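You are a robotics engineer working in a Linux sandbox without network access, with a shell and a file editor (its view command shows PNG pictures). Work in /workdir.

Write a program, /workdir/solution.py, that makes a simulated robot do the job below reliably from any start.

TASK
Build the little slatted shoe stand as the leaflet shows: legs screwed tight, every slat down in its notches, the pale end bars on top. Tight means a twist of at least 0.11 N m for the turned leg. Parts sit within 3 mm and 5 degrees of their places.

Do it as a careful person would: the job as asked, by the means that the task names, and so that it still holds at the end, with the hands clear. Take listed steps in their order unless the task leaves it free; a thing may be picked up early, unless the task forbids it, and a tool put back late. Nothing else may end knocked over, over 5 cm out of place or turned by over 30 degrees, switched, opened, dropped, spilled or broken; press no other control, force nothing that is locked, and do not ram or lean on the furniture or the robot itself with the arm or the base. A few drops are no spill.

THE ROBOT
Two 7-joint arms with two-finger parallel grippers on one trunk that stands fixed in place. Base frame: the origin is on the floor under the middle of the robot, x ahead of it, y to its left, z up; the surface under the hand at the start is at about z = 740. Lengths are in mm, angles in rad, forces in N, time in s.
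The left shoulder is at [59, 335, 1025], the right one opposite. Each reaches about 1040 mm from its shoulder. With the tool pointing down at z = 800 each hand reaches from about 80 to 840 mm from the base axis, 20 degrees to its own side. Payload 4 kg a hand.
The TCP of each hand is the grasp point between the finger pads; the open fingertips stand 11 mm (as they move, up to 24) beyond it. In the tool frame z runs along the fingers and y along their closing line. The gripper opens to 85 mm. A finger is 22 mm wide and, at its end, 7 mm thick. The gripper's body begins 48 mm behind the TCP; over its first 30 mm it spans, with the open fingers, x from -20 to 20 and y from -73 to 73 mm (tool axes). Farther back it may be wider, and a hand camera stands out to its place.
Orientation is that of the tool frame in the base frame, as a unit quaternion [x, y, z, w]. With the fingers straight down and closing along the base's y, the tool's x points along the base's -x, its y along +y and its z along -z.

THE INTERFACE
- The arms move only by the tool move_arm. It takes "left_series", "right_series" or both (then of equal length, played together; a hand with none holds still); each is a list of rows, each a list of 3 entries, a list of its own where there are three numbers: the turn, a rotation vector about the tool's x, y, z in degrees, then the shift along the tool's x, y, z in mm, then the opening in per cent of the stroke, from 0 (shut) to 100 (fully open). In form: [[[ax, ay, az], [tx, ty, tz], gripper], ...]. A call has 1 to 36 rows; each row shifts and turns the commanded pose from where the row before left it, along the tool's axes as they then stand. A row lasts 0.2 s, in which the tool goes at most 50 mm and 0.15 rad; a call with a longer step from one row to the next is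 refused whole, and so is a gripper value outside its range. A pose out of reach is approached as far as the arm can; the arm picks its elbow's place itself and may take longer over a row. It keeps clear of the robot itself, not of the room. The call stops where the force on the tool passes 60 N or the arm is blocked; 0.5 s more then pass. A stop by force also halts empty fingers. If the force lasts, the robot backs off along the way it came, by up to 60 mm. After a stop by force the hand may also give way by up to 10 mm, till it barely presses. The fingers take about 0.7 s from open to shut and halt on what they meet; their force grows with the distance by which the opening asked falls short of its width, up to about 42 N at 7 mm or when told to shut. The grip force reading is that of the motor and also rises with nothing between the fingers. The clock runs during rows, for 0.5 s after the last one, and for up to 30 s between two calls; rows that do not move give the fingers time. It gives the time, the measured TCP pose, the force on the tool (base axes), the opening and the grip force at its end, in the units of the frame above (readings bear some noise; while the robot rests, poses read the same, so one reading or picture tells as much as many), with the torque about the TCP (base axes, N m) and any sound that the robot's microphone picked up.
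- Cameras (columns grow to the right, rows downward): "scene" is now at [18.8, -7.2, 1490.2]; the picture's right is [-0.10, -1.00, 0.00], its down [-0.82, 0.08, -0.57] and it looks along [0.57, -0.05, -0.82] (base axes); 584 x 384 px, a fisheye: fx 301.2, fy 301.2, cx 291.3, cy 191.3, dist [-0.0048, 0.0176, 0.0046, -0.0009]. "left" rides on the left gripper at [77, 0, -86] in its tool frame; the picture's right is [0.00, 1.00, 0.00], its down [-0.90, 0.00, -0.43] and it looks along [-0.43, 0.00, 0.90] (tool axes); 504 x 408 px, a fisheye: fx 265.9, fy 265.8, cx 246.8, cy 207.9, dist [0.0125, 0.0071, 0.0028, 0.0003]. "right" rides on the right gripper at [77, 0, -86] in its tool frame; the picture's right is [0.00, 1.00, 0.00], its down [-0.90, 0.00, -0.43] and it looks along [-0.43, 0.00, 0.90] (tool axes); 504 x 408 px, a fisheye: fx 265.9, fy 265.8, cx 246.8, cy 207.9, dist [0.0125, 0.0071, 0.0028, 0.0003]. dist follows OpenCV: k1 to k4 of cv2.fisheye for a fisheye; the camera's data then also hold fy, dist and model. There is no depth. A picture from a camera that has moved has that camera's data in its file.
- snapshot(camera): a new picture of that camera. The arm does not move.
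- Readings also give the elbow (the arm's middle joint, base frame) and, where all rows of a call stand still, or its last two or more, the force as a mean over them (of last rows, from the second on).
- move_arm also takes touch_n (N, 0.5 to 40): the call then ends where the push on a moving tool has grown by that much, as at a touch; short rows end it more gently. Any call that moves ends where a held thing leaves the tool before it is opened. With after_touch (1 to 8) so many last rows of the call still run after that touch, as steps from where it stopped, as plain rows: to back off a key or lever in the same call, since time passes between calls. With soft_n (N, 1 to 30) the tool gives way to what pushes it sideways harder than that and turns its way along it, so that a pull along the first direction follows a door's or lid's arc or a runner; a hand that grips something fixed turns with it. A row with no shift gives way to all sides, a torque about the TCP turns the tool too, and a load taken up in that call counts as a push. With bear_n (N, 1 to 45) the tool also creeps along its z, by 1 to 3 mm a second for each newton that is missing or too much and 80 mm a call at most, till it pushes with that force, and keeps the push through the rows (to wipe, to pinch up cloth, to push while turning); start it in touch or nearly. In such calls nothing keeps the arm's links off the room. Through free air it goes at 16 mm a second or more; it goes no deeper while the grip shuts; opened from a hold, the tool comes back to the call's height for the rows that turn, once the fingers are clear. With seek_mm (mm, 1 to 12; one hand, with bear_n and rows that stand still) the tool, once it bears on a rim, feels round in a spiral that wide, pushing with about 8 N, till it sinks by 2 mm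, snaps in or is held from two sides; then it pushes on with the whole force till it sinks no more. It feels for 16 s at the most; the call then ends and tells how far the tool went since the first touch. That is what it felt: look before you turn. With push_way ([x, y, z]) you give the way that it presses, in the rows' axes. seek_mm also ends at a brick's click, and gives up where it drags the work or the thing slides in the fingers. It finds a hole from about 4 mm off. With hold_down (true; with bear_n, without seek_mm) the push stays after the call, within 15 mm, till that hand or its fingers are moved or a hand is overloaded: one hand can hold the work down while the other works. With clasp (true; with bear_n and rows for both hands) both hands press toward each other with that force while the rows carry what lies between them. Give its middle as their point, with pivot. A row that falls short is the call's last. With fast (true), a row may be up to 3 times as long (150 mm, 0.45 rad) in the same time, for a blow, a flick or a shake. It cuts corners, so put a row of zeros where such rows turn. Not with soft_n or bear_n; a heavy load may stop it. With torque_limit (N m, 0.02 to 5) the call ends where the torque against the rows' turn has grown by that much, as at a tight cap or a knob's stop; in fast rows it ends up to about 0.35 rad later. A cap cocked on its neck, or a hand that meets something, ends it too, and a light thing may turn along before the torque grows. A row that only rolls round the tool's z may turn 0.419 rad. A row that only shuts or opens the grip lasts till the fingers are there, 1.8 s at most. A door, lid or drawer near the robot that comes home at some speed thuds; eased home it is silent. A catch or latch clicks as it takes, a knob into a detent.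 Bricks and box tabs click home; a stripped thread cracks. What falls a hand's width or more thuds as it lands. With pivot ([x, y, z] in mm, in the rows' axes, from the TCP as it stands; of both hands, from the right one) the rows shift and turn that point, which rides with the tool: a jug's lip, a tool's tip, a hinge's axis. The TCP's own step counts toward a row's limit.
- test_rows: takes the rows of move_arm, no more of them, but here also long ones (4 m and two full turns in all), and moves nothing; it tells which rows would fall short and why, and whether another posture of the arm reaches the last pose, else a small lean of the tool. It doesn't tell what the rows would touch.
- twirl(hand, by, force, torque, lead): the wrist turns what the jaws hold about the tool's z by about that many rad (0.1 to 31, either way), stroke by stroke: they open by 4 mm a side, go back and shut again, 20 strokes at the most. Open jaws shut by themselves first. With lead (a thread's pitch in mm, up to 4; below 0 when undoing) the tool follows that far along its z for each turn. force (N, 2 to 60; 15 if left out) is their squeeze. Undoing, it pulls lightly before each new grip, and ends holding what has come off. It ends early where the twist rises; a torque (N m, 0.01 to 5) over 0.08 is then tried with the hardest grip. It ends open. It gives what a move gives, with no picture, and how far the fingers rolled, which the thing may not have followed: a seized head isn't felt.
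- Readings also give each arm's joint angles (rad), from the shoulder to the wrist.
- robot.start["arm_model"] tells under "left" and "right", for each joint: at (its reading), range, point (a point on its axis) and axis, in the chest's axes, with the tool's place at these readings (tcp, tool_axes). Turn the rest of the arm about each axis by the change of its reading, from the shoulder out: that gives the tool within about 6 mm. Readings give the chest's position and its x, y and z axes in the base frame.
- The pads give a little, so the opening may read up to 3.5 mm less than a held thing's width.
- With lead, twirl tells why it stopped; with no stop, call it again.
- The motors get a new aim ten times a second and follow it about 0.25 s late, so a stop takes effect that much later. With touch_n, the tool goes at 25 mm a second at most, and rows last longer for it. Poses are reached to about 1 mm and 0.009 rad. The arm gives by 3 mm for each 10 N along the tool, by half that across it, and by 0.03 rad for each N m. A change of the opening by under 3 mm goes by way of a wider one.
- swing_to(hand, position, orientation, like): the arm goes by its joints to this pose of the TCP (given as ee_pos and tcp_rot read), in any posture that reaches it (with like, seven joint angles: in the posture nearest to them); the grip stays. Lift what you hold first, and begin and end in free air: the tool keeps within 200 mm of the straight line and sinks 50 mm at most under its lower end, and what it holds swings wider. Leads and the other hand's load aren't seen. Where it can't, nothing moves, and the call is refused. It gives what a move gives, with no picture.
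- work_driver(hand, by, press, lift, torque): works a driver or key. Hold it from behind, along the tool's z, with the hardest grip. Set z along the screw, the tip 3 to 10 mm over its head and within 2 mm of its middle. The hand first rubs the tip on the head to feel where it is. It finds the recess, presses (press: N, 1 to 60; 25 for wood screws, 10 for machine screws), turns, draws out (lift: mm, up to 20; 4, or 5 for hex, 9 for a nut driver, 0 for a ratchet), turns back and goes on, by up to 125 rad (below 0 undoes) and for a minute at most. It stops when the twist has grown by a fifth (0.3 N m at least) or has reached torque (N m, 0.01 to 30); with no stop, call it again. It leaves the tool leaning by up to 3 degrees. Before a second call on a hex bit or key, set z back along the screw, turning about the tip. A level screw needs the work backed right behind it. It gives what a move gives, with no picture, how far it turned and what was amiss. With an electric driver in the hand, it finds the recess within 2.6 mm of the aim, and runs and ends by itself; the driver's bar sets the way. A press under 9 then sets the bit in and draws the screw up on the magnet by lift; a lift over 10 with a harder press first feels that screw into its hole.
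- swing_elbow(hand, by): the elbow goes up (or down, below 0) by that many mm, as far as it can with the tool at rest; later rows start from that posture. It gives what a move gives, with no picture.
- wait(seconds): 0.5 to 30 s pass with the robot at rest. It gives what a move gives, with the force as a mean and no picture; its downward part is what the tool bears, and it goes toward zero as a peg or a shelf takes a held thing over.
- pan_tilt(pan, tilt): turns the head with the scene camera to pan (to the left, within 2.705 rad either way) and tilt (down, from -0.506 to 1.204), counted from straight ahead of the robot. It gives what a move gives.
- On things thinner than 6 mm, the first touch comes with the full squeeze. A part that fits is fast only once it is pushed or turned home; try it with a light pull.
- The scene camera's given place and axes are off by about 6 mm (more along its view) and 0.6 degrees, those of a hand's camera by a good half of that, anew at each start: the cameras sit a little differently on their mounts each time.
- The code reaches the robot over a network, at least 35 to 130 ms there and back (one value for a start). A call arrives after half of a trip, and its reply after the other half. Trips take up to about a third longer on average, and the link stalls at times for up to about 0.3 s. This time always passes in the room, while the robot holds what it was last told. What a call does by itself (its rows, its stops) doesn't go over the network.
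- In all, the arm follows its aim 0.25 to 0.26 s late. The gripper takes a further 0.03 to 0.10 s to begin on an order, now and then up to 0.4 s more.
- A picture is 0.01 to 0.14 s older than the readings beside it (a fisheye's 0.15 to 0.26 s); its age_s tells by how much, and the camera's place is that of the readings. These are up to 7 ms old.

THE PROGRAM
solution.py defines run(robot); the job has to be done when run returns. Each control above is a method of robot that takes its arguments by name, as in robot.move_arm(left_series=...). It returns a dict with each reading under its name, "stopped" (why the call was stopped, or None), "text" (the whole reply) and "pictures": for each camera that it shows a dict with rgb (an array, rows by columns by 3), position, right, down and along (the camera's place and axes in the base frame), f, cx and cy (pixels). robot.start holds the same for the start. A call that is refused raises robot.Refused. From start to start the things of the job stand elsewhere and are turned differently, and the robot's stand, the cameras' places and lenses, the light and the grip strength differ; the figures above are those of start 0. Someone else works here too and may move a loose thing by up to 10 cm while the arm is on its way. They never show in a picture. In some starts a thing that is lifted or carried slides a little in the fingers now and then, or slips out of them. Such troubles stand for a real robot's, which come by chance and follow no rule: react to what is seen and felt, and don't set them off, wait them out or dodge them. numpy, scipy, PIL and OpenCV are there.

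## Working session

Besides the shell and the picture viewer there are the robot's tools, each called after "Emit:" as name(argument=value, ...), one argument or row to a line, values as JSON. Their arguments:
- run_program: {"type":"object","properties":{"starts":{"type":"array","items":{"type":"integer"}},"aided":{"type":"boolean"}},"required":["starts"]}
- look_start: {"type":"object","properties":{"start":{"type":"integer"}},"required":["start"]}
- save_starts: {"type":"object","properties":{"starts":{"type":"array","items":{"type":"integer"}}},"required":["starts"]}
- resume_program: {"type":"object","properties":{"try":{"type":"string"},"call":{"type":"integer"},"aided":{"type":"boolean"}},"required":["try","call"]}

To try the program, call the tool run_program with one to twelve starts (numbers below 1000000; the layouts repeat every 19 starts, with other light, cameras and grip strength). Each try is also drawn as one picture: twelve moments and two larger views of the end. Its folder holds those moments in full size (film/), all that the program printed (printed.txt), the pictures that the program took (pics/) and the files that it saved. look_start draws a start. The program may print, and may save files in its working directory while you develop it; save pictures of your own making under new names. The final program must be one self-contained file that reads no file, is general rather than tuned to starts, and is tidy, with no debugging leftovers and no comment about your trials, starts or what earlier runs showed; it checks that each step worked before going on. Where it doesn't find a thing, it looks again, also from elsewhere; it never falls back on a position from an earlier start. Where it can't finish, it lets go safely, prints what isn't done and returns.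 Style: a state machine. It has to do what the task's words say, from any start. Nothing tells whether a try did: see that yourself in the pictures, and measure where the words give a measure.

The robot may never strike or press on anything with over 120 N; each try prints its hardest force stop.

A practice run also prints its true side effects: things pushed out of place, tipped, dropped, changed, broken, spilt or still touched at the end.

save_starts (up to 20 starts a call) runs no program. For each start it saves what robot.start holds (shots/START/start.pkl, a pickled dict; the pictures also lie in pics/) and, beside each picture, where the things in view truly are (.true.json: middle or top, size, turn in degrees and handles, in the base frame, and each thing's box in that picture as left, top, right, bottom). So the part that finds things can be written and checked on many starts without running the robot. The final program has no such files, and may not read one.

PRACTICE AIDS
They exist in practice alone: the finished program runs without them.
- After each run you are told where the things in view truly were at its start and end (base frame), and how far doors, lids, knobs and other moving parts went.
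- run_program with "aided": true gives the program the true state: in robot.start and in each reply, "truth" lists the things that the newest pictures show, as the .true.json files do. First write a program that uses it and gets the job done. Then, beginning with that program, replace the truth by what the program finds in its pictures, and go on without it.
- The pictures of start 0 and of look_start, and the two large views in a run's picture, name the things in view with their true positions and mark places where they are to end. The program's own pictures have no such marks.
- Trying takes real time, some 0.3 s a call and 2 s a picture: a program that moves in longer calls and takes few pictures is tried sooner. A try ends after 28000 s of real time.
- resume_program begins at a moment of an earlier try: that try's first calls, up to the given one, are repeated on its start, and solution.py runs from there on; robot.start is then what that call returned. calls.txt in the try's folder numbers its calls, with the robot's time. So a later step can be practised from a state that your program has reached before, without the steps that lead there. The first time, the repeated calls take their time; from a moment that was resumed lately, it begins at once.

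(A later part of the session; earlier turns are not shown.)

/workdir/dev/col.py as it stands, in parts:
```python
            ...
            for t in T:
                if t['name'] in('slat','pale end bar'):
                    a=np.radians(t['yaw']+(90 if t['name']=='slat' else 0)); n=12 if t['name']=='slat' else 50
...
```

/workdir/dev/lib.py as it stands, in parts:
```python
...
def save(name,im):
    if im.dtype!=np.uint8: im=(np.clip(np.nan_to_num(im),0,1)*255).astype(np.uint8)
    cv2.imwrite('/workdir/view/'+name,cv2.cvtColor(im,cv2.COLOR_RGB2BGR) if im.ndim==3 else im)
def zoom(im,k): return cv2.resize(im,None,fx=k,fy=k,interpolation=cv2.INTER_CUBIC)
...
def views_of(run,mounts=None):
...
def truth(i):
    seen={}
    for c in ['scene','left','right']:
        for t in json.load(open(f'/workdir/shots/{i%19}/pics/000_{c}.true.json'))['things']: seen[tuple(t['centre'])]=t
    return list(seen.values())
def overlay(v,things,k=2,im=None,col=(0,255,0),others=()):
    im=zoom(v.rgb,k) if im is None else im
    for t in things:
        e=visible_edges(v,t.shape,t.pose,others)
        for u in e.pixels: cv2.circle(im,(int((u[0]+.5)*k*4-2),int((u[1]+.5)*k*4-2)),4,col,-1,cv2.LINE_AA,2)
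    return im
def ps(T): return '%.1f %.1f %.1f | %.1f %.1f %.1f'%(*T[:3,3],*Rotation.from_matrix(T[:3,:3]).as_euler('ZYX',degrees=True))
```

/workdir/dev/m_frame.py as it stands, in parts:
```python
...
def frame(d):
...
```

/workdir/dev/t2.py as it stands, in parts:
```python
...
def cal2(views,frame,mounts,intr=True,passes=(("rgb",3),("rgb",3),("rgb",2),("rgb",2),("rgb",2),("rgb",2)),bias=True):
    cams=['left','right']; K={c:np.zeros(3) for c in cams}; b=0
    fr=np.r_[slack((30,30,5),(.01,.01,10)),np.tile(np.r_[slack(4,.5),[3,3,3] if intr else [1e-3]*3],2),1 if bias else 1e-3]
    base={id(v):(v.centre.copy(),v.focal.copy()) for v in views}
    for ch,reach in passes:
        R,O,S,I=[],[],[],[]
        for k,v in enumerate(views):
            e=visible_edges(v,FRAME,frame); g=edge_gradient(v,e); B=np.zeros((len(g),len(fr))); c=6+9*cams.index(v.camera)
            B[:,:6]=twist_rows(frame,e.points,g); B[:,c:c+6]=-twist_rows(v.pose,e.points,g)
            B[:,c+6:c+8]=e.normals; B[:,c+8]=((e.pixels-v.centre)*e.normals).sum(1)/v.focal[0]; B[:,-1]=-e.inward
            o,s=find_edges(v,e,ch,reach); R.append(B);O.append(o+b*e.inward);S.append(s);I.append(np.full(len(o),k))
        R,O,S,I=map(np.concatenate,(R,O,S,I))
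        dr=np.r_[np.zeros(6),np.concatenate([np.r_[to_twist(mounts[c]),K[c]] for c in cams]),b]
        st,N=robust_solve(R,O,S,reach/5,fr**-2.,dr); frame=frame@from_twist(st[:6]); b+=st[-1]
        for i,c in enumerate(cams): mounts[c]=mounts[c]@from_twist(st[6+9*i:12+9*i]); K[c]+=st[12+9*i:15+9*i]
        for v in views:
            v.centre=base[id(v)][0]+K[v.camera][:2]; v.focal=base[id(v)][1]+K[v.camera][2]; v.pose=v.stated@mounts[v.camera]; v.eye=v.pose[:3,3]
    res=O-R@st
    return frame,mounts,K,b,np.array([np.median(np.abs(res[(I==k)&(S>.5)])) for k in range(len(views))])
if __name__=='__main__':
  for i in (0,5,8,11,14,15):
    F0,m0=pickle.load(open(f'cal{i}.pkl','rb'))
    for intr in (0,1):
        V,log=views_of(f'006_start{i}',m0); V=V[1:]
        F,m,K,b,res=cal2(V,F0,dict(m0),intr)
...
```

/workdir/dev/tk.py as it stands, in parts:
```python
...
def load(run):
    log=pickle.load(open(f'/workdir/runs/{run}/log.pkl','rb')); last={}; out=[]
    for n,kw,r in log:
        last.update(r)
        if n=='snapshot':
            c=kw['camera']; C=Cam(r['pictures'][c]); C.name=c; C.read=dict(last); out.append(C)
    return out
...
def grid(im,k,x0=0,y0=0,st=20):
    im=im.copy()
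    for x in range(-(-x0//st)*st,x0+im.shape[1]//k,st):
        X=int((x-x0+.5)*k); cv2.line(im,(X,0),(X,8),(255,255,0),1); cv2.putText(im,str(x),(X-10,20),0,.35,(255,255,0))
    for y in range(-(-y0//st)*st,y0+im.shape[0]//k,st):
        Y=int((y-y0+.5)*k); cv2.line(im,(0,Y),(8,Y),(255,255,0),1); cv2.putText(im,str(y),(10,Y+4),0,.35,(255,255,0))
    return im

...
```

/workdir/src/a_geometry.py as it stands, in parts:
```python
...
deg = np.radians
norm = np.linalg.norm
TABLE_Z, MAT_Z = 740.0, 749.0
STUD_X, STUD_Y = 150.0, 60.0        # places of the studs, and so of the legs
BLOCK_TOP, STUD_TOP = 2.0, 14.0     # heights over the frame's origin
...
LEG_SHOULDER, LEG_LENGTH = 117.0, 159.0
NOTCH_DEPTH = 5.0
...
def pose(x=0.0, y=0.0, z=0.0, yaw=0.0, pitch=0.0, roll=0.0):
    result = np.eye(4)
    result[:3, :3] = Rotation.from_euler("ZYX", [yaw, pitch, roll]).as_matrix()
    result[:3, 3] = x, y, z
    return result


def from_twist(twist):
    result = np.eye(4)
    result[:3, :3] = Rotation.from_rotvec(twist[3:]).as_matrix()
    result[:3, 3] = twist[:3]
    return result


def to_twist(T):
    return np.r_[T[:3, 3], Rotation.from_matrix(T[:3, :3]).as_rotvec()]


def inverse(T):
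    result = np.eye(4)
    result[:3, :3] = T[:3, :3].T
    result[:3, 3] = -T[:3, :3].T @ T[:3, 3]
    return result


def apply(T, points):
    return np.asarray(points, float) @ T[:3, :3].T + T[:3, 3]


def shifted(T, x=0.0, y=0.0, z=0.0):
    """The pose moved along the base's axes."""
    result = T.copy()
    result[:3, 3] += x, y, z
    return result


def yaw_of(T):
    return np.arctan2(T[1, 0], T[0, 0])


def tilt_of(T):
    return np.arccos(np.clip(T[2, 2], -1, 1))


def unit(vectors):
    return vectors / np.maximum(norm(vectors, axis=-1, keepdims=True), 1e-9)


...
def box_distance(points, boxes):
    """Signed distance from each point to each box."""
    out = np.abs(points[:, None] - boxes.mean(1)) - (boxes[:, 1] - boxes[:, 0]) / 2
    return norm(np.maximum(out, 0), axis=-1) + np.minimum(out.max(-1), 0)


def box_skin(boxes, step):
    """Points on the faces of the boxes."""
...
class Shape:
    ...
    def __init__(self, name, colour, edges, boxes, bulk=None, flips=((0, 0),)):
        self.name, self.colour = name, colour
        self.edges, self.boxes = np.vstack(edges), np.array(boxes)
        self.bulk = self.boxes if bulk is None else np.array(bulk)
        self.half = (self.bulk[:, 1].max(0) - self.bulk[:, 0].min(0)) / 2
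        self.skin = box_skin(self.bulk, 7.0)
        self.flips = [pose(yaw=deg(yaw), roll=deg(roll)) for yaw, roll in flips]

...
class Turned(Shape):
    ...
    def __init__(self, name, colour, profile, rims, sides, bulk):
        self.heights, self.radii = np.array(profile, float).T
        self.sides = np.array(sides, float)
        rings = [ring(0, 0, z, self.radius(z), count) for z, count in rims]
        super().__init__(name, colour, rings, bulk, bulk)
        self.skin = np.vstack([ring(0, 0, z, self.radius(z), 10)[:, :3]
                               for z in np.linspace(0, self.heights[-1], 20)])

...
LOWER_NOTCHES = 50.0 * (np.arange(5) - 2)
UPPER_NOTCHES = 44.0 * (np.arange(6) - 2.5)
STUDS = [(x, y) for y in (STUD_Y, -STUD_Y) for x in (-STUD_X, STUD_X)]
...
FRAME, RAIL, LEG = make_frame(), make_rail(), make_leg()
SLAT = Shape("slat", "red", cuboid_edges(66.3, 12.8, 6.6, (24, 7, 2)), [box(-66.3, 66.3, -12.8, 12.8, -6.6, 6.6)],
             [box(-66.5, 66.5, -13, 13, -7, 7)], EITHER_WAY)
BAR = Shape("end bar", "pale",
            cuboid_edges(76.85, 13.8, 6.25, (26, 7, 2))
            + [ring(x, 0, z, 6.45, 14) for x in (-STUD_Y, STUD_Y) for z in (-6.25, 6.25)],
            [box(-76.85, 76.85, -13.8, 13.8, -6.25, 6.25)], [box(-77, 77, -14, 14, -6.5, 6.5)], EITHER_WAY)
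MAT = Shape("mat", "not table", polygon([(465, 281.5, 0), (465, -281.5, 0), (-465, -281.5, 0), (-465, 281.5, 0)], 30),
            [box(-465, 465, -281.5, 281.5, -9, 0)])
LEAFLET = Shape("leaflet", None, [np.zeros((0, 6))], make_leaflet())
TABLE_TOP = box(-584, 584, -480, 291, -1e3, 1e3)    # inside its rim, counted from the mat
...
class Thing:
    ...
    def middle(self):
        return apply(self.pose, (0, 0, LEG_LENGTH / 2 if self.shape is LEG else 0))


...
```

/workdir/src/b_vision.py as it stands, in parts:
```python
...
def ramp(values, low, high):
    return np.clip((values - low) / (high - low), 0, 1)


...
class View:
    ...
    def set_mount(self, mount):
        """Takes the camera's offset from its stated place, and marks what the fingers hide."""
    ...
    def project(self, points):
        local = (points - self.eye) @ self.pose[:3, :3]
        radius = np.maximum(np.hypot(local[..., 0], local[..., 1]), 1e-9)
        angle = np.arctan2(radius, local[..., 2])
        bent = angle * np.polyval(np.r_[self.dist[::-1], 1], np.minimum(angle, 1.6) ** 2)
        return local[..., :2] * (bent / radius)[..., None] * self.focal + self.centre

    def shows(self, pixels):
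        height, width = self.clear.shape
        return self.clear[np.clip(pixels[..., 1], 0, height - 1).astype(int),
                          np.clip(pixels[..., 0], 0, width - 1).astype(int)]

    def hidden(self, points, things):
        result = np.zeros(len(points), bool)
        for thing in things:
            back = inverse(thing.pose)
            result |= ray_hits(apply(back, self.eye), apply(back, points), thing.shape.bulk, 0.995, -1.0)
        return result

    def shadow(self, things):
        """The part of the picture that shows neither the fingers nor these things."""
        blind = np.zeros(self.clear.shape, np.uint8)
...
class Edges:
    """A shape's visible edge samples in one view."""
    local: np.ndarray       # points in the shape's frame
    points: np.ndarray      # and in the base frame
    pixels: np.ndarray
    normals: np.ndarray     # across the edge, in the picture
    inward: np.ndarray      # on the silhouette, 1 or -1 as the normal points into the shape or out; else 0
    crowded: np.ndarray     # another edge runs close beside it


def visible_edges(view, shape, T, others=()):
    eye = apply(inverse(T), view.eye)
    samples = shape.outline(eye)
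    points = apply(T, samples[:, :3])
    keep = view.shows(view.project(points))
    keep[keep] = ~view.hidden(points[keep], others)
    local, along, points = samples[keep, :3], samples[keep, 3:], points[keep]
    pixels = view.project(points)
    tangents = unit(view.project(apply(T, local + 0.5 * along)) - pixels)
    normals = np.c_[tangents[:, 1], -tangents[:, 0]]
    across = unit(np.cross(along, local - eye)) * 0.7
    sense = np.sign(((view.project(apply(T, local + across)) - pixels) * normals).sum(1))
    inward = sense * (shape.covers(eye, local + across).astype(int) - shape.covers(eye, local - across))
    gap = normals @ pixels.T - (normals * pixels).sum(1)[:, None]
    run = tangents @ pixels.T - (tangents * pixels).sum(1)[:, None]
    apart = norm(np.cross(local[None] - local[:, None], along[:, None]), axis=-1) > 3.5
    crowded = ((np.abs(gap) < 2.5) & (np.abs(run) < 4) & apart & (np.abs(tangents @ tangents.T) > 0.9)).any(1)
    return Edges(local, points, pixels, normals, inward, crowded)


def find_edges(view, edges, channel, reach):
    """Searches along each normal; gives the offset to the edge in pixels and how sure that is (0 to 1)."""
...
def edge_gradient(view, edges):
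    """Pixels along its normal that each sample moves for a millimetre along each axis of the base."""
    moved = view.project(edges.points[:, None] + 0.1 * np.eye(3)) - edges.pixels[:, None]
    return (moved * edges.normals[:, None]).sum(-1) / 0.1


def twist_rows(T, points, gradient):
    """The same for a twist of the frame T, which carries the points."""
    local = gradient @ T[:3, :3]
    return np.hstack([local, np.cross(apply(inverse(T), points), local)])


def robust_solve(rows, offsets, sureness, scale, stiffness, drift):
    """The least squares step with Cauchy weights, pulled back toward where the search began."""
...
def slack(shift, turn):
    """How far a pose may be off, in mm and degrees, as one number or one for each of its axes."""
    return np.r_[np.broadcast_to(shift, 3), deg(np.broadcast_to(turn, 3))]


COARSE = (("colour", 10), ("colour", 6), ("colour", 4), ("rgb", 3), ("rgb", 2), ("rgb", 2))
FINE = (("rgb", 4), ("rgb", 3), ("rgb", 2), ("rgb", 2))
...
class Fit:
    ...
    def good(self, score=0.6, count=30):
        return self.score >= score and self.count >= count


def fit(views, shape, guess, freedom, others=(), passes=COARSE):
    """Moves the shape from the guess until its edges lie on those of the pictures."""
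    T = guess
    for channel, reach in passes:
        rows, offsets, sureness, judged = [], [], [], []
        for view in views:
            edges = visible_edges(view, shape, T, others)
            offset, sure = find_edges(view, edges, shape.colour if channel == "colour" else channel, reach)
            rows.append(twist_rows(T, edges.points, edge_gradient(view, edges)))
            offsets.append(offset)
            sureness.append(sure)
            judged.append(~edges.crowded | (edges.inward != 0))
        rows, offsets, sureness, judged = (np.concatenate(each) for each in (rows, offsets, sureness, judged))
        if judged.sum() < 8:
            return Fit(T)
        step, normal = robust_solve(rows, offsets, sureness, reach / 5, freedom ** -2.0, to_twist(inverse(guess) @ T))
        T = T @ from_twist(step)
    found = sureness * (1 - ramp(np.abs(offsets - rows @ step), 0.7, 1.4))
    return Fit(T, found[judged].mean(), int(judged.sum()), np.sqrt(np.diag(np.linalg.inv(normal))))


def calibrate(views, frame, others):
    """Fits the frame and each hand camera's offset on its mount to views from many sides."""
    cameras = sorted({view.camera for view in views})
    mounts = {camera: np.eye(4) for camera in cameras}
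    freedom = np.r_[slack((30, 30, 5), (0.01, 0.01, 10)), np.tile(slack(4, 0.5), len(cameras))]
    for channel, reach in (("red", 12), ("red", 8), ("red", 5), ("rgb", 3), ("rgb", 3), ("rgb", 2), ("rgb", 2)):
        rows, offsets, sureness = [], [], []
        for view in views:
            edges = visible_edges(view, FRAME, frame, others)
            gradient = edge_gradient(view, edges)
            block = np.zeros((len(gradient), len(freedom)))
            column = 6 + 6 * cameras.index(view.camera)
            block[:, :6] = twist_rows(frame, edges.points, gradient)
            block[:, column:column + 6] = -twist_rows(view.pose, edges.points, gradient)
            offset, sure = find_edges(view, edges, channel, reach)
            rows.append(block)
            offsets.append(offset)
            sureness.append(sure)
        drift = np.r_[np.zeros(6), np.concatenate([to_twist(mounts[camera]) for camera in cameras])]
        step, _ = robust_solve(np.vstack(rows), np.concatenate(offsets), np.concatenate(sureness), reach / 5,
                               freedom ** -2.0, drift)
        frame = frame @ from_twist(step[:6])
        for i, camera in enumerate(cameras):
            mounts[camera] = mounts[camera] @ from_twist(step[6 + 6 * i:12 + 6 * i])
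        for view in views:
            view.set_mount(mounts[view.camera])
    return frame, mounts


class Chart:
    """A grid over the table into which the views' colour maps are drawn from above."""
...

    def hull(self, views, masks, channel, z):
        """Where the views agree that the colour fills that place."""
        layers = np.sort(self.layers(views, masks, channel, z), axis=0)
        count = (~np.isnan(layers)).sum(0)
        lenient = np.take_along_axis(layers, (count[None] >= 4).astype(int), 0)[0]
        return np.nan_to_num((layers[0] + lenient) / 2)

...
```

View /workdir/view/m.png

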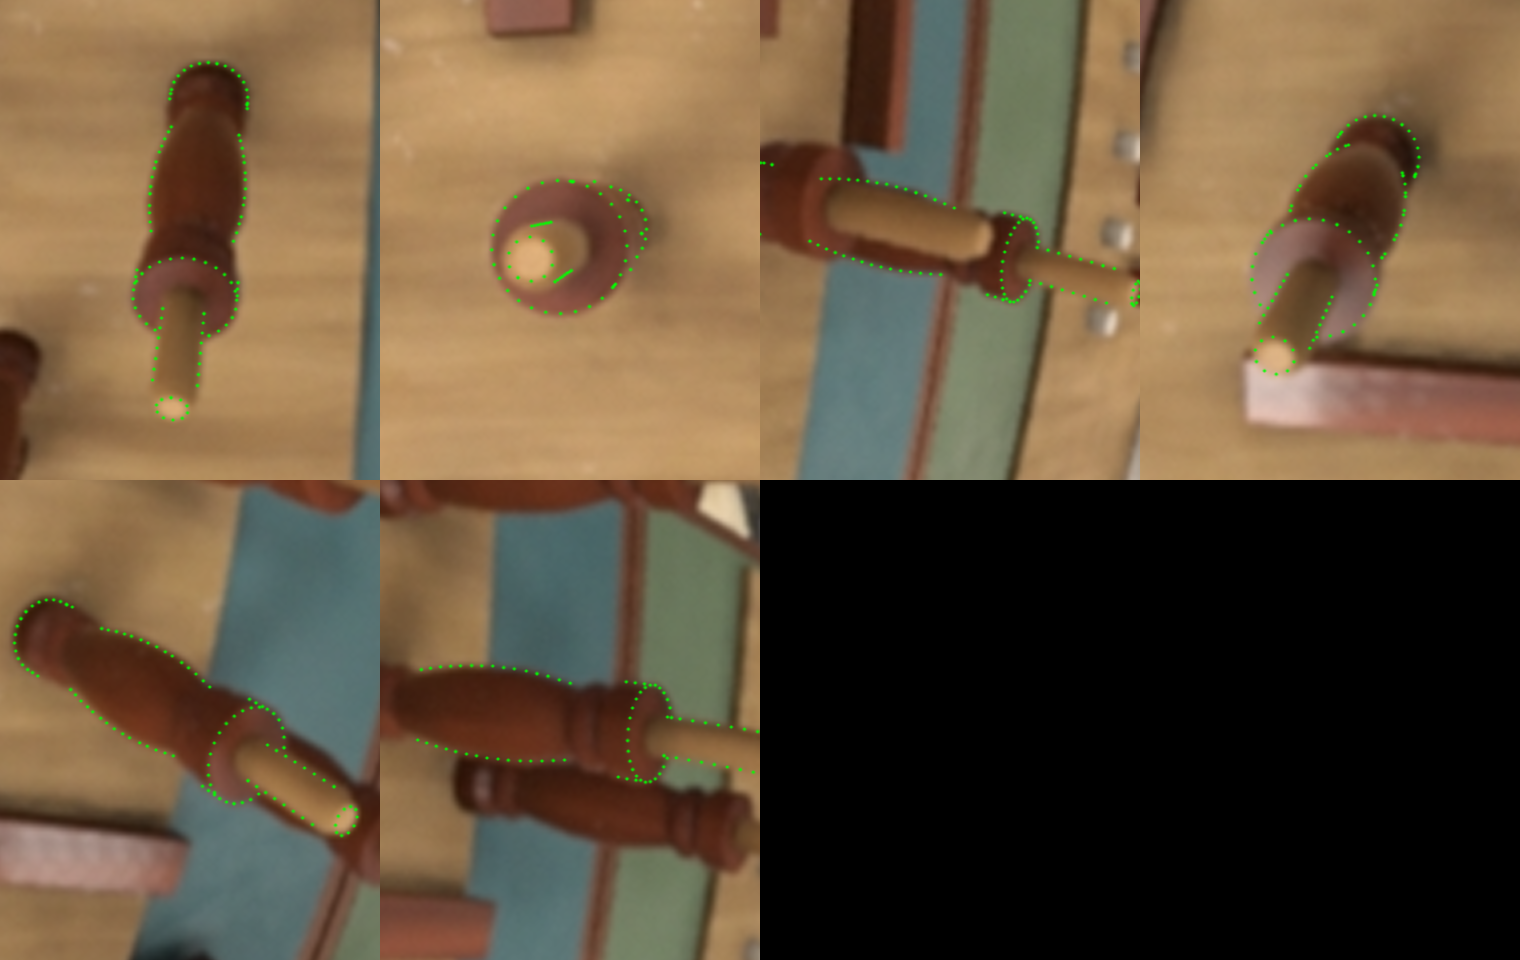

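```bash
cd /workdir && python - <<'EOF'
p='src/b_vision.py'; s=open(p).read()
i=s.index('def fit(views'); j=s.index('def calibrate(')
s=s[:i]+'''def fit(views, shape, guess, freedom, others=(), passes=COARSE, riders=()):
    """Moves the shape from the guess until its edges, and those of things fixed to it, lie on the pictures'."""
    T = guess
    for channel, reach in passes:
        members = [Thing(shape, T)] + [Thing(rider.shape, T @ rider.pose) for rider in riders]
        rows, offsets, sureness, judged = [[np.zeros((0, 6))], [[]], [[]], [np.zeros(0, bool)]]
        for view, member in itertools.product(views, members):
            edges = visible_edges(view, member, [*others, *(each for each in members if each is not member)])
            offset, sure = find_edges(view, edges, shape.colour if channel == "colour" else channel, reach)
            rows.append(twist_rows(T, edges.points, edge_gradient(view, edges)))
            offsets.append(offset)
            sureness.append(sure)
            judged.append(~edges.crowded | (edges.inward != 0))
        rows, offsets, sureness, judged = (np.concatenate(each) for each in (rows, offsets, sureness, judged))
        if judged.sum() < 8:
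            return Fit(T)
        step, normal = robust_solve(rows, offsets, sureness, reach / 5, freedom ** -2.0, to_twist(inverse(guess) @ T))
        T = T @ from_twist(step)
    found = sureness * (1 - ramp(np.abs(offsets - rows @ step), 0.7, 1.4))
    return Fit(T, found[judged].mean(), int(judged.sum()), np.sqrt(np.diag(np.linalg.inv(normal))))


def best_fit(views, shape, guesses, freedom, others=(), passes=COARSE):
    return max((fit(views, shape, guess, freedom, others, passes) for guess in guesses), key=lambda each: each.score)


'''+s[j:]
s=s.replace('''def visible_edges(view, shape, T, others=()):
    eye =''','''def visible_edges(view, thing, others=()):
    shape, T = thing.shape, thing.pose
    eye =''')
s=s.replace("visible_edges(view, FRAME, frame, others)","visible_edges(view, Thing(FRAME, frame), others)")
s=s.replace('''    local: np.ndarray       # points in the shape's frame
    points: np.ndarray      # and in the base frame
''','''    points: np.ndarray
''').replace("return Edges(local, points,","return Edges(points,")
s=s.replace('''(("red", 12), ("red", 8), ("red", 5), ("rgb", 3), ("rgb", 3), ("rgb", 2), ("rgb", 2)):''','''(("red", 12), ("red", 8), ("red", 5), *3 * [("rgb", 3)], *4 * [("rgb", 2)]):''')
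s=s.replace('''        for view in views:
            view.set_mount(mounts[view.camera])
    return frame, mounts''','''        for view in views:
            view.set_mount(mounts[view.camera])
    return frame, mounts''')
s=s.replace('''        result = np.zeros(len(points), bool)
        for thing in things:
            back = inverse(thing.pose)
''','''        result = np.zeros(len(points), bool)
        rays = unit(points - self.eye)
        for thing in things:
            way = apply(thing.pose, thing.shape.centre) - self.eye
            if not (norm(np.cross(rays, way), axis=1) < norm(thing.shape.half) + 2).any():
                continue
            back = inverse(thing.pose)
''')
i=s.index('    def hull(self')
s=s[:i]+'''    def hull(self, views, masks, channel, z, witnesses=1):
        """Where the views agree that the colour fills that place."""
        layers = np.sort(self.layers(views, masks, channel, z), axis=0)
        count = (~np.isnan(layers)).sum(0)
        lenient = np.take_along_axis(layers, (count[None] >= 4).astype(int), 0)[0]
        return np.nan_to_num((layers[0] + lenient) / 2) * (count >= witnesses)

    def mean(self, views, masks, channel, z):
        layers = self.layers(views, masks, channel, z)
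        return np.nansum(layers, 0) / np.maximum((~np.isnan(layers)).sum(0), 1).astype(np.float32)

    def matches(self, image, terms, floor, limit, turns=60):
        """Places (x, y, yaw) where a template fits; a term is (weight, length, width, x, y) of a patch."""
        size = int(np.ceil(np.hypot(*image.shape))) + 20
        best, best_yaw = np.full(image.shape, -1, np.float32), np.zeros(image.shape)
        for yaw in np.arange(turns) * np.pi / turns:
            turn = cv2.getRotationMatrix2D((image.shape[1] / 2, image.shape[0] / 2), -np.degrees(yaw), 1)
            turn[:, 2] += (size - np.array(image.shape[::-1])) / 2
            turned, merit = cv2.warpAffine(image.astype(np.float32), turn, (size, size)), 0
            for weight, length, width, x, y in terms:
                mean = cv2.blur(turned, (int(width / self.cell) | 1, int(length / self.cell) | 1))
                merit = merit + weight * np.roll(mean, (-round(x / self.cell), -round(y / self.cell)), (0, 1))
            merit = cv2.warpAffine(merit, turn, image.shape[::-1], flags=cv2.INTER_LINEAR | cv2.WARP_INVERSE_MAP)
            best_yaw[merit > best] = yaw
            best = np.maximum(best, merit)
        found = []
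        while len(found) < limit and best.max() > floor:
            cell = np.unravel_index(best.argmax(), best.shape)
            found.append((*self.grid[cell], best_yaw[cell]))
            local = (self.grid - self.grid[cell]) @ pose(yaw=best_yaw[cell])[:2, :2]
            best[(np.abs(local[..., 0]) < 0.45 * terms[0][1] + 12) & (np.abs(local[..., 1]) < 18)] = -1
        return found


def stick_template(length, width):
    return [(1.0, length - 8, width - 8, 0, 0)] + [term for s in (-1, 1) for term in (
        (-0.25, length, 6, 0, s * (width / 2 + 7)), (-0.25, 8, width - 8, s * (length / 2 + 8), 0))]


POST_TEMPLATE = [(1.0, 14, 14, 0, 0)]
FRAME_TEMPLATE = [(0.5, 320, 22, 0, STUD_Y), (0.5, 320, 22, 0, -STUD_Y), (0.25, 18, 130, STUD_X, 0),
                  (0.25, 18, 130, -STUD_X, 0), (-0.8, 240, 50, 0, 0), (-0.2, 14, 130, 185, 0),
                  (-0.2, 14, 130, -185, 0)]
MAT_TEMPLATE = [(0.5, 90, 550, 520, 0), (0.5, 90, 550, -520, 0), (-2.0, 920, 550, 0, 0)]


'''
open(p,'w').write(s)
p='src/a_geometry.py'; s=open(p).read()
s=s.replace('''        self.half = (self.bulk[:, 1].max(0) - self.bulk[:, 0].min(0)) / 2
''','''        low, high = self.bulk[:, 0].min(0), self.bulk[:, 1].max(0)
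        self.centre, self.half = (low + high) / 2, (high - low) / 2
''')
s=s.replace("return apply(self.pose, (0, 0, LEG_LENGTH / 2 if self.shape is LEG else 0))","return apply(self.pose, self.shape.centre)")
s=s.replace('''        super().__init__(name, colour, rings, bulk, bulk)
''','''        super().__init__(name, colour, rings, bulk, bulk, [(yaw, 0) for yaw in range(0, 360, 30)])
''')
open(p,'w').write(s)
p='dev/lib.py'; s=open(p).read()
s=s.replace("visible_edges(v,t.shape,t.pose,others)","visible_edges(v,t,others)")
open(p,'w').write(s)
p='dev/t2.py'; s=open(p).read()
s=s.replace("visible_edges(v,FRAME,frame)","visible_edges(v,Thing(FRAME,frame))")
open(p,'w').write(s)
EOF
cat > src/c_scene.py <<'EOF'
# ------------------------------------------------------------------------------------------ scene

@dataclass(eq=False)
class Place:
    """Where a part belongs, counted from the frame."""
    name: str
    shape: Shape
    pose: np.ndarray
    depth: float                # how far the part sinks from where it could catch on a rim
    seated: np.ndarray = None   # the pose in which the part was seen there


def leaflet_steps():
    shoulder = BLOCK_TOP + LEG_SHOULDER
    dowel = LEG_LENGTH - LEG_SHOULDER
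    across = np.pi / 2
    return [
        [Place(f"lower slat {i + 1}", SLAT, pose(x, 0, 7 - NOTCH_DEPTH, across), NOTCH_DEPTH)
         for i, x in enumerate(LOWER_NOTCHES)],
        [Place(f"leg {i + 1}", LEG, pose(x, y, BLOCK_TOP), STUD_TOP - BLOCK_TOP) for i, (x, y) in enumerate(STUDS)],
        [Place(f"rail {i + 1}", RAIL, pose(0, y, shoulder + 11, np.pi * (y > 0)), dowel)
         for i, y in enumerate((STUD_Y, -STUD_Y))],
        [Place(f"upper slat {i + 1}", SLAT, pose(x, 0, shoulder + 22 + 7 - NOTCH_DEPTH, across), NOTCH_DEPTH)
         for i, x in enumerate(UPPER_NOTCHES)],
        [Place(f"end bar {i + 1}", BAR, pose(x, 0, shoulder + 22 + 6.5, across), dowel - 22)
         for i, x in enumerate((-STUD_X, STUD_X))]]


def tidied(shape, T):
    """Of the poses that look the same, the one with z most upward; a lying leg gets its x upward."""
    if shape is LEG:
        return T @ pose(yaw=np.arctan2(T[2, 1], T[2, 0]) if tilt_of(T) > deg(20) else -yaw_of(T))
    return max((T @ flip for flip in shape.flips[::2]), key=lambda each: each[2, 2])


def overlap(one, other):
    """The share of a thing's skin that lies in or at another."""
    points = apply(inverse(other.pose) @ one.pose, one.shape.skin)
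    return (box_distance(points, other.shape.bulk).min(1) < -2.5).mean()


class Scene:
    """What is known of the table: the furniture, the stand so far and the loose parts."""

    def __init__(self, frame, mat):
        self.frame, self.mat, self.leaflet = Thing(FRAME, frame), Thing(MAT, mat), Thing(LEAFLET, mat)
        self.steps = leaflet_steps()
        self.places = [place for step in self.steps for place in step]
        self.loose = []

    def built(self, *shapes):
        return [Thing(place.shape, self.frame.pose @ place.seated) for place in self.places
                if place.seated is not None and (place.shape in shapes or not shapes)]

    def things(self, *but):
        return [thing for thing in (self.frame, self.leaflet, *self.built(), *self.loose) if thing not in but]

    def open_places(self):
        """The places still empty in the first step of the leaflet that isn't done."""
        empty = ([place for place in step if place.seated is None] for step in self.steps)
        return next((places for places in empty if places), [])

    def missing(self, shape):
        needed = sum(place.shape is shape and place.seated is None for place in self.places)
        return needed - sum(thing.shape is shape for thing in self.loose)

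    def ground(self, points, margin=2.0):
        """The height of the mat, the table or its rim under these points."""
        local = apply(inverse(self.mat.pose), points)
        on_mat = (np.abs(local[..., :2]) < MAT.half[:2] + margin).all(-1)
        inside = ((local > TABLE_TOP[0] + margin) & (local < TABLE_TOP[1] - margin)).all(-1)
        return np.where(on_mat, MAT_Z, np.where(inside, TABLE_Z, RIM_Z))

    def chart(self, cell):
        corners = apply(self.mat.pose, box_skin([TABLE_TOP], 1e4))[:, :2]
        return Chart(corners.min(0) - 30, corners.max(0) + 30, cell)

    # Finding the loose parts

    def measure(self, views, thing, guesses, freedom, passes=COARSE):
        """Fits a part in the few views that show most of it from near by."""
        others = self.things(thing)
        points = apply(guesses[0], thing.shape.edges[::5, :3])

        def worth(view):
            seen = view.shows(view.project(points)) & ~view.hidden(points, others)
            return seen.mean() / norm(view.eye - points.mean(0)) ** 2

        chosen = sorted(views, key=worth, reverse=True)[:4]
        return best_fit(chosen, thing.shape, guesses, freedom, others, passes)

    def adopt(self, views, shape, guesses, freedom):
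        """Takes a part into the scene if one of the guesses leads to a good fit in a free place."""
        thing = Thing(shape, guesses[0])
        if self.missing(shape) <= 0 or any(overlap(thing, other) > 0.15 for other in self.things()):
            return
        found = self.measure(views, thing, guesses, freedom)
        thing.pose = tidied(shape, found.pose)
        sunk = TABLE_Z - apply(thing.pose, shape.skin)[:, 2].min()
        if found.good(0.55, 50) and sunk < 4 and all(overlap(thing, other) < 0.05 for other in self.things()):
            self.loose.append(thing)

    def find_standing_legs(self, views, chart):
        masks = [view.shadow(self.things()) for view in views]
        image = np.min([chart.hull(views, masks, "red", MAT_Z + z, 2) for z in (20, 60, 105)], axis=0)
        for x, y, _ in chart.matches(image * self.on_table(chart), POST_TEMPLATE, 0.6, 10, turns=1):
            guess = pose(x, y, self.ground((x, y, 0)))
            self.adopt(views, LEG, [guess], slack((8, 8, 4), (2, 2, 0.01)))

    def find_lying(self, views, chart, shape, length, width, attitudes, floor):
        masks = [view.shadow(self.things()) for view in views]
        fuse = chart.mean if shape is BAR else chart.hull
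        image = fuse(views, masks, shape.colour, MAT_Z + 5) * self.on_table(chart)
        for x, y, yaw in chart.matches(image, stick_template(length, width), floor, self.missing(shape) + 6):
            guesses = [self.laid(shape, pose(x, y, 0, yaw) @ attitude @ pose(*-shape.centre)) for attitude in attitudes]
            self.adopt(views, shape, guesses, slack(6, (12, 4, 5)) if shape is not LEG else slack(8, (5, 5, 0.01)))

    def on_table(self, chart):
        local = apply(inverse(self.mat.pose), np.dstack([chart.grid, chart.grid[..., 0] * 0]))
        return ((local > TABLE_TOP[0]) & (local < TABLE_TOP[1])).all(-1)

    def laid(self, shape, T):
        """The pose moved up or down until the part rests at the ground's mean height."""
        points = apply(T, shape.skin)
        return shifted(T, z=self.ground(points).mean() - points[:, 2].min())

    def find_parts(self, views):
        """Checks the parts known so far against new views, and looks for all others."""
        for thing in list(self.loose):
            found = self.measure(views, thing, [thing.pose], STILL[thing.shape is LEG], FINE)
            thing.pose = tidied(thing.shape, found.pose)
            if not found.good(0.55, 50):
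                self.loose.remove(thing)
        chart = self.chart(2.0)
        if self.missing(LEG) > 0:
            self.find_standing_legs(views, chart)
        for shape, length, width, attitudes, floor in LYING:
            if self.missing(shape) > 0:
                self.find_lying(views, chart, shape, length, width, attitudes, floor)


def attitudes(yaws, rolls, pitch=0):
    return [pose(yaw=deg(yaw), pitch=deg(pitch), roll=deg(roll)) for yaw in yaws for roll in rolls]


RIM_Z = TABLE_Z + 3
STILL = {False: slack(2.5, (3, 1.5, 2)), True: slack(2.5, (1.5, 1.5, 0.01))}
LYING = [(RAIL, 334, 30, attitudes((0, 180), (0, 15, -15)), 0.55),
         (SLAT, 133, 26, attitudes((0,), (0, 25, -25, 90)), 0.5),
         (BAR, 154, 28, attitudes((0,), (0, 25, -25, 90)), 0.3),
         (LEG, 117, 26, [turn @ pose(21) @ pose(pitch=np.pi / 2) for turn in attitudes((0, 180), (0,))], 0.5),
         (RAIL, 334, 24, attitudes((0, 180), (90, -90, 180)), 0.5),
         (SLAT, 133, 16, attitudes((0,), (90, 0, 25, -25)), 0.35)]


def find_mat(views, near):
    chart = Chart(near[:2] - (500, 750), near[:2] + (500, 750), 6.0)
    image = chart.mean(views, [view.clear for view in views], "table", TABLE_Z)
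    guesses = [pose(x, y, MAT_Z, yaw) for x, y, yaw in chart.matches(image, MAT_TEMPLATE, 0.2, 1, turns=36)]
    guesses.append(pose(near[0], near[1], MAT_Z, np.pi / 2))
    passes = [("colour", reach) for reach in (30, 20, 10, 5, 3)]
    return best_fit(views, MAT, guesses, slack((40, 40, 0.01), (0.01, 0.01, 4)), passes=passes)


EOF
cat > dev/t8.py <<'EOF'
from lib import *
def report(sc,i):
    T=truth(i); used=set()
    for t in T:
        sh={'slat':SLAT,'notched rail':RAIL,'pale end bar':BAR,'turned leg':LEG}[t['name']]
        c=[x for x in sc.loose if x.shape is sh]
        if not c: print('  MISSING',t); continue
        x=min(c,key=lambda x:norm(x.middle-t['centre'])); e=x.middle-t['centre']; tl=np.degrees(tilt_of(x.pose)); tt=min(t['tilt'],180-t['tilt'])
        if np.abs(e).max()>1.7 or abs(tl-tt)>3: print('  ',t['name'],t['centre'],t['yaw'],t['tilt'],'err',e,ps(x.pose))
    print('  missing',[sc.missing(s) for s in (SLAT,LEG,RAIL,BAR)],'legs',[ps(x.pose) for x in sc.loose if x.shape is LEG])
if __name__=='__main__':
  for i in map(int,sys.argv[1:]):
    F,m=pickle.load(open(f'cal{i}.pkl','rb'))
    V,log=views_of(f'006_start{i}',m); V=V[1:]; t0=time.time()
    f=find_mat(V[:4]+V[9:13],F[:3,3]+[30,40,0]); t1=time.time()
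    sc=Scene(F,f.pose); sc.find_parts(V); t2=time.time()
    print(i,'mat',ps(inverse(F)@f.pose),'%.2f'%f.score,'%.1f %.1f'%(t1-t0,t2-t1)); report(sc,i)
    pickle.dump((f.pose,[(t.shape.name,t.pose) for t in sc.loose]),open(f'sc{i}.pkl','wb'))
EOF
cd dev; export OMP_NUM_THREADS=1; (python t8.py 0 5 8 > o1.txt 2>&1 &  python t8.py 11 14 15 > o2.txt 2>&1; wait); cat o1.txt o2.txt
```

```text
0 mat 0.2 -10.0 -36.5 | 0.0 -0.0 0.0 0.59 0.5 38.5
   slat [438.0, 368.0, 756.0] -90.0 0 err [ 0.6  -1.33 -1.1 ] 438.6 366.7 754.9 | 0.2 0.0 -4.0
   slat [478.0, 466.0, 753.0] -89.0 90 err [ 0.85 -5.48  2.01] 478.9 460.5 755.0 | 0.9 0.2 12.0
   slat [438.0, 104.0, 756.0] -90.0 0 err [ 0.04  0.63 -3.02] 438.0 104.6 753.0 | 0.1 -0.0 -1.2
   slat [438.0, 38.0, 756.0] -90.0 0 err [ 0.53  0.11 -2.02] 438.5 38.1 754.0 | 0.0 -0.2 -1.3
   slat [438.0, -28.0, 756.0] -90.0 0 err [-0.21 -0.08 -3.16] 437.8 -28.1 752.8 | -0.0 0.2 2.2
   slat [438.0, -160.0, 756.0] -90.0 0 err [ 0.54 -0.22 -1.68] 438.5 -160.2 754.3 | 0.0 -0.1 -3.1
   turned leg [567.0, 388.0, 828.0] -150.0 0 err [ -17.42 -115.24   -0.4 ] 549.8 272.6 748.1 | -0.0 -0.2 -0.1
  missing [0, 2, 0, 0] legs ['693.7 297.0 748.6 | -0.0 -0.2 -0.1', '549.8 272.6 748.1 | -0.0 -0.2 -0.1']
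5 mat -0.3 -9.9 -36.2 | 0.1 0.0 -0.0 0.62 0.5 28.8
   notched rail [491.0, -369.0, 760.0] 0.0 0 err [-0.46  0.67 -2.34] 490.5 -368.3 757.7 | -0.1 -0.1 -0.9
   notched rail [491.0, -434.0, 760.0] 0.0 0 err [-0.43  0.54 -2.42] 490.6 -433.5 757.6 | -0.0 -0.2 -0.7
   slat [392.0, 461.0, 751.0] -90.0 24 err [ 0.03  0.81 -2.59] 392.0 461.8 748.4 | -0.5 -0.2 -22.4
   slat [388.0, 104.0, 756.0] -90.0 0 err [-0.81  1.24 -1.81] 387.2 105.2 754.2 | 0.1 0.1 -0.8
   slat [388.0, -226.0, 756.0] -90.0 0 err [-0.34  0.72 -1.79] 387.7 -225.3 754.2 | 0.1 0.0 0.3
   slat [550.0, -520.0, 747.0] 96.0 0 err [-0.31 -0.35 -2.19] 549.7 -520.3 744.8 | 5.8 0.2 -0.5
  missing [0, 0, 0, 0] legs ['661.7 411.7 748.4 | -0.0 -0.3 -0.0', '686.6 350.5 748.4 | -0.0 -0.4 -0.1', '511.0 268.7 747.9 | 0.0 -0.2 -0.2', '549.1 370.6 748.2 | 0.0 -0.1 -0.1']
8 mat -0.5 -9.4 -35.9 | -0.0 0.0 -0.0 0.51 0.5 35.1
   pale end bar [671.0, -292.0, 755.0] 0.0 0 err [ 0.44 -1.5  -1.79] 671.4 -293.5 753.2 | 0.1 -0.3 -0.8
   notched rail [550.0, -552.0, 758.0] 15.0 7 err [-0.13 -1.25 -1.79] 549.9 -553.3 756.2 | 14.8 -1.9 5.8
   slat [692.0, 388.0, 756.0] -152.0 0 err [-0.3   0.16 -2.82] 691.7 388.2 753.2 | 117.6 0.8 -2.0
   slat [448.0, 240.0, 756.0] 72.0 0 err [-0.68 -0.99 -1.77] 447.3 239.0 754.2 | 161.5 0.8 -0.3
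   slat [597.0, 334.0, 756.0] 175.0 0 err [ 0.22 -0.46 -2.76] 597.2 333.5 753.2 | 84.8 0.2 -1.7
   slat [488.0, 54.0, 756.0] -90.0 0 err [-1.16  0.09 -3.89] 486.8 54.1 752.1 | 0.3 0.3 -1.2
   slat [488.0, -78.0, 756.0] -90.0 0 err [-1.41 -0.91 -3.59] 486.6 -78.9 752.4 | -0.1 0.4 3.1
   slat [488.0, -210.0, 756.0] -90.0 0 err [ 0.32 -0.81 -1.99] 488.3 -210.8 754.0 | -0.9 1.7 -0.5
  missing [0, 2, 0, 0] legs ['635.2 146.6 748.1 | 0.0 -0.0 -0.1', '513.1 315.4 747.4 | 0.0 0.0 -0.1']
11 mat -0.7 -9.6 -36.8 | -0.1 0.0 0.0 0.51 0.5 36.2
   slat [363.0, 88.0, 756.0] 175.0 0 err [ 0.01 -0.3  -1.8 ] 363.0 87.7 754.2 | 85.3 -0.1 -0.5
  missing [0, 0, 0, 0] legs ['628.7 340.7 749.6 | 0.0 0.0 -0.0', '624.2 285.9 749.4 | 0.0 -0.0 -0.2', '522.1 381.3 749.8 | 0.0 -0.0 -0.1', '425.4 380.4 749.3 | -0.0 -0.1 0.0']
14 mat 0.4 -9.9 -36.4 | -0.0 -0.0 -0.0 0.54 0.6 28.9
   slat [388.0, -78.0, 756.0] -90.0 0 err [-2.08 -0.37 -2.09] 385.9 -78.4 753.9 | 0.1 0.5 -0.6
   slat [388.0, -276.0, 756.0] -90.0 0 err [-0.58 -0.24 -0.51] 387.4 -276.2 755.5 | 0.1 -0.1 3.2
   slat [487.0, -525.0, 756.0] 90.0 0 err [-0.55 -1.29 -2.11] 486.5 -526.3 753.9 | 0.4 -0.2 -2.8
   turned leg [442.0, 387.0, 828.0] -91.0 0 err [-1.78 -0.13  0.74] 440.3 386.8 749.2 | -0.0 -0.1 -0.0
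  missing [0, 0, 0, 0] legs ['581.1 164.9 748.7 | -0.0 0.1 -0.1', '440.1 479.1 739.9 | 0.0 -0.1 -0.1', '686.7 335.0 749.5 | -0.0 0.1 -0.1', '440.3 386.8 749.2 | -0.0 -0.1 -0.0']
15 mat -1.0 -9.8 -36.3 | -0.1 0.0 -0.0 0.54 0.5 35.4
   notched rail [451.0, -473.0, 757.0] -158.0 4 err [-1.75  0.07 -1.3 ] 449.2 -472.9 755.7 | -158.2 1.9 -3.1
   slat [326.0, 533.0, 747.0] -96.0 0 err [-0.35  0.53 -2.29] 325.7 533.5 744.7 | 173.6 -0.1 -0.7
   slat [237.0, 62.0, 752.0] 180.0 31 err [-1.24  0.5  -1.81] 235.8 62.5 750.2 | 89.9 0.0 -25.9
   slat [342.0, 168.0, 756.0] 60.0 0 err [-0.93  0.46 -1.51] 341.1 168.5 754.5 | 149.6 -0.2 -3.5
   slat [338.0, 22.0, 756.0] -90.0 0 err [-2.11  0.16 -2.94] 335.9 22.2 753.1 | -0.1 0.2 5.1
  missing [0, 1, 0, 0] legs ['578.3 442.9 747.9 | -0.0 0.0 -0.2', '445.3 235.9 748.6 | 0.0 -0.0 -0.1', '334.4 429.8 747.6 | -0.0 0.1 -0.3']
```

```bash
cd /workdir/dev && cat > t9.py <<'EOF'
from lib import *
import lib
_bf=lib.best_fit
def bf(views,shape,guesses,freedom,others=(),passes=COARSE):
    fs=[fit(views,shape,g,freedom,others,passes) for g in guesses]
    print(shape.name,ps(guesses[0]),'->',' || '.join('%.2f %d %s'%(f.score,f.count,ps(f.pose) if f.score>.45 else '') for f in fs))
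    return max(fs,key=lambda f:f.score)
lib.best_fit=bf
ims=[]
for i in (0,8,15):
    F,m=pickle.load(open(f'cal{i}.pkl','rb')); M,_=pickle.load(open(f'sc{i}.pkl','rb'))
    V,log=views_of(f'006_start{i}',m); V=V[1:]
    sc=Scene(F,M); ch=sc.chart(2.0); print(i)
    masks=[v.shadow(sc.things()) for v in V]
    H=[ch.hull(V,masks,'red',MAT_Z+z,2) for z in (20,60,105)]
    ims.append(np.dstack(H)[::-1,::-1][:,:330])
    sc.find_standing_legs(V,ch)
    if i==0: sc.find_lying(V,ch,*LYING[0]); sc.find_lying(V,ch,*LYING[1])
save('m.png',zoom(np.hstack(ims),1.5))
EOF
OMP_NUM_THREADS=1 python t9.py | cut -c1-260
```

```text
0
leg 691.4 296.8 749.0 | 0.0 0.0 0.0 -> 0.91 368 693.7 297.0 748.6 | 0.0 -0.2 -0.1
leg 547.4 270.8 749.0 | 0.0 0.0 0.0 -> 0.90 360 549.8 272.6 748.1 | 0.0 -0.2 -0.1
leg 471.4 -595.2 740.0 | 0.0 0.0 0.0 -> 0.21 301 
leg 491.4 -595.2 740.0 | 0.0 0.0 0.0 -> 0.17 328 
leg 525.4 -595.2 740.0 | 0.0 0.0 0.0 -> 0.15 339 
rail 543.4 -367.2 760.0 | 0.0 0.0 0.0 -> 0.93 797 542.2 -369.3 759.0 | -0.0 -0.1 -0.9 || 0.93 797 542.2 -369.3 759.0 | -0.0 -0.1 -0.8 || 0.93 797 542.2 -369.3 759.0 | -0.0 -0.1 -0.9 || 0.75 710 542.3 -369.2 758.9 | 180.0 0.1 0.6 || 0.75 717 542.2 -369.2 758.9 
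rail 543.4 -521.2 753.8 | 30.0 0.0 0.0 -> 0.93 660 547.2 -517.1 756.6 | 30.9 -2.1 2.3 || 0.93 661 547.2 -517.1 756.6 | 30.9 -2.1 2.3 || 0.93 660 547.2 -517.1 756.6 | 30.9 -2.1 2.3 || 0.70 756 547.1 -517.1 756.8 | -149.1 2.2 -2.1 || 0.67 753 548.5 -519.4 756.1 
slat 447.4 290.8 756.0 | 177.0 0.0 0.0 -> 0.91 319 446.8 291.8 754.5 | 178.4 -0.2 -2.0 || 0.90 320 446.8 291.7 754.6 | 178.5 -0.3 -1.3 || 0.64 299 446.9 292.0 754.1 | 178.4 -0.5 -27.1 || 0.57 317 447.4 290.3 756.0 | 178.8 -0.4 82.0
slat 439.4 -293.2 756.0 | 0.0 0.0 0.0 -> 0.99 296 439.3 -292.3 754.8 | 0.2 -0.1 -0.1 || 0.99 296 439.3 -292.3 754.8 | 0.2 -0.1 0.1 || 0.79 262 439.2 -292.6 754.3 | -0.2 0.4 -28.1 || 0.57 298 439.8 -290.8 756.9 | 0.4 0.8 89.7
slat 439.4 38.8 756.0 | 0.0 0.0 0.0 -> 0.97 393 438.8 38.0 754.5 | -0.1 -0.4 -0.1 || 0.97 299 438.6 38.1 754.1 | -0.1 -0.3 0.7 || 0.97 373 438.5 38.1 754.0 | 0.0 -0.2 -1.3 || 0.59 396 437.2 38.2 754.2 | 0.6 3.0 50.5
slat 439.4 -161.2 756.0 | 0.0 0.0 0.0 -> 0.88 313 438.4 -160.6 753.4 | 0.1 -0.2 0.9 || 0.90 286 438.5 -160.5 753.6 | -0.1 0.0 1.1 || 0.95 253 438.5 -160.2 754.3 | 0.0 -0.1 -3.1 || 0.53 306 438.0 -159.4 755.5 | -2.3 4.2 114.1
slat 437.4 368.8 756.0 | 0.0 0.0 0.0 -> 0.88 304 438.6 366.7 754.9 | 0.2 0.0 -4.0 || 0.74 263 438.7 366.3 755.9 | 0.1 0.6 45.7 || 0.87 304 438.6 366.6 754.9 | 0.2 0.0 -4.3 || 0.58 278 438.6 366.5 754.6 | 0.4 -2.2 118.5
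slat 439.4 -27.2 756.0 | 0.0 0.0 0.0 -> 0.94 346 437.9 -28.0 753.1 | 0.0 0.1 2.2 || 0.94 322 438.0 -28.0 753.3 | -0.0 0.1 3.5 || 0.94 344 437.8 -28.1 752.8 | -0.0 0.2 2.2 || 0.34 324 
slat 455.4 186.8 756.0 | 18.0 0.0 0.0 -> 0.96 269 455.7 185.3 754.5 | 17.4 -0.5 0.7 || 0.96 269 455.7 185.3 754.5 | 17.4 -0.5 0.9 || 0.94 294 455.7 185.2 754.4 | 17.4 -0.6 0.2 || 0.54 293 455.5 183.4 757.5 | 17.1 -0.2 73.4
slat 439.4 104.8 756.0 | 0.0 0.0 0.0 -> 0.96 330 438.1 104.6 753.0 | 0.1 -0.0 -0.8 || 0.94 327 438.9 103.8 755.0 | 0.0 -0.4 4.8 || 0.96 342 438.0 104.6 753.0 | 0.1 -0.0 -1.2 || 0.61 371 440.1 103.3 756.4 | 0.3 0.8 56.0
slat 439.4 -227.2 756.0 | 177.0 0.0 0.0 -> 0.97 241 438.9 -226.3 754.8 | 180.0 0.2 -1.2 || 0.93 238 438.9 -226.6 754.8 | 179.9 0.1 1.2 || 0.98 241 438.9 -226.3 754.9 | -180.0 0.2 -1.7 || 0.63 269 439.2 -225.1 758.1 | -179.4 -0.9 74.9
slat 439.4 -95.2 756.0 | 0.0 0.0 0.0 -> 0.95 314 438.9 -93.8 754.8 | 0.2 -0.5 0.9 || 0.87 383 438.0 -94.3 753.4 | 0.0 0.2 5.4 || 0.93 364 438.9 -93.7 754.9 | 0.2 -0.5 0.1 || 0.55 389 438.7 -93.5 756.4 | 0.1 1.5 128.7
slat 479.4 464.8 747.0 | 0.0 0.0 0.0 -> 0.86 303 478.8 460.3 755.2 | 0.3 -0.2 12.0 || 0.88 345 478.9 460.5 755.0 | 0.9 0.2 12.0 || 0.86 304 478.8 460.3 755.2 | 0.3 -0.2 11.7 || 0.84 323 478.7 465.7 750.4 | 0.9 -0.6 90.4
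8
leg 633.8 141.8 749.0 | 0.0 0.0 0.0 -> 0.90 380 635.2 146.6 748.1 | 0.0 -0.0 -0.1
leg 507.8 313.8 749.0 | 0.0 0.0 0.0 -> 0.88 364 513.1 315.4 747.4 | 0.0 0.0 -0.1
leg 587.8 -646.2 740.0 | 0.0 0.0 0.0 -> 0.22 324 
leg 521.8 -646.2 740.0 | 0.0 0.0 0.0 -> 0.23 292 
leg 567.8 -646.2 740.0 | 0.0 0.0 0.0 -> 0.18 334 
leg 541.8 -646.2 740.0 | 0.0 0.0 0.0 -> 0.14 334 
leg 609.8 -646.2 740.0 | 0.0 0.0 0.0 -> 0.21 325 
leg 391.8 -42.2 740.0 | 0.0 0.0 0.0 -> 0.28 310 
15
leg 573.1 441.5 749.0 | 0.0 0.0 0.0 -> 0.95 393 578.3 442.9 747.9 | -0.0 0.0 -0.2
leg 445.1 229.5 749.0 | 0.0 0.0 0.0 -> 0.92 365 445.3 235.9 748.6 | 0.0 -0.0 -0.1
leg 243.1 45.5 749.0 | 0.0 0.0 0.0 -> 0.27 298 
leg 369.1 -544.5 740.0 | 0.0 0.0 0.0 -> 0.14 318 
leg 329.1 433.5 749.0 | 0.0 0.0 0.0 -> 0.96 319 334.4 429.8 747.6 | -0.0 0.1 -0.3
leg 243.1 63.5 749.0 | 0.0 0.0 0.0 -> 0.26 303 
leg 437.1 -544.5 740.0 | 0.0 0.0 0.0 -> 0.13 345 
leg 463.1 -544.5 740.0 | 0.0 0.0 0.0 -> 0.12 333 
leg 243.1 27.5 749.0 | 0.0 0.0 0.0 -> 0.27 296 
leg 389.1 -546.5 740.0 | 0.0 0.0 0.0 -> 0.15 335 
```

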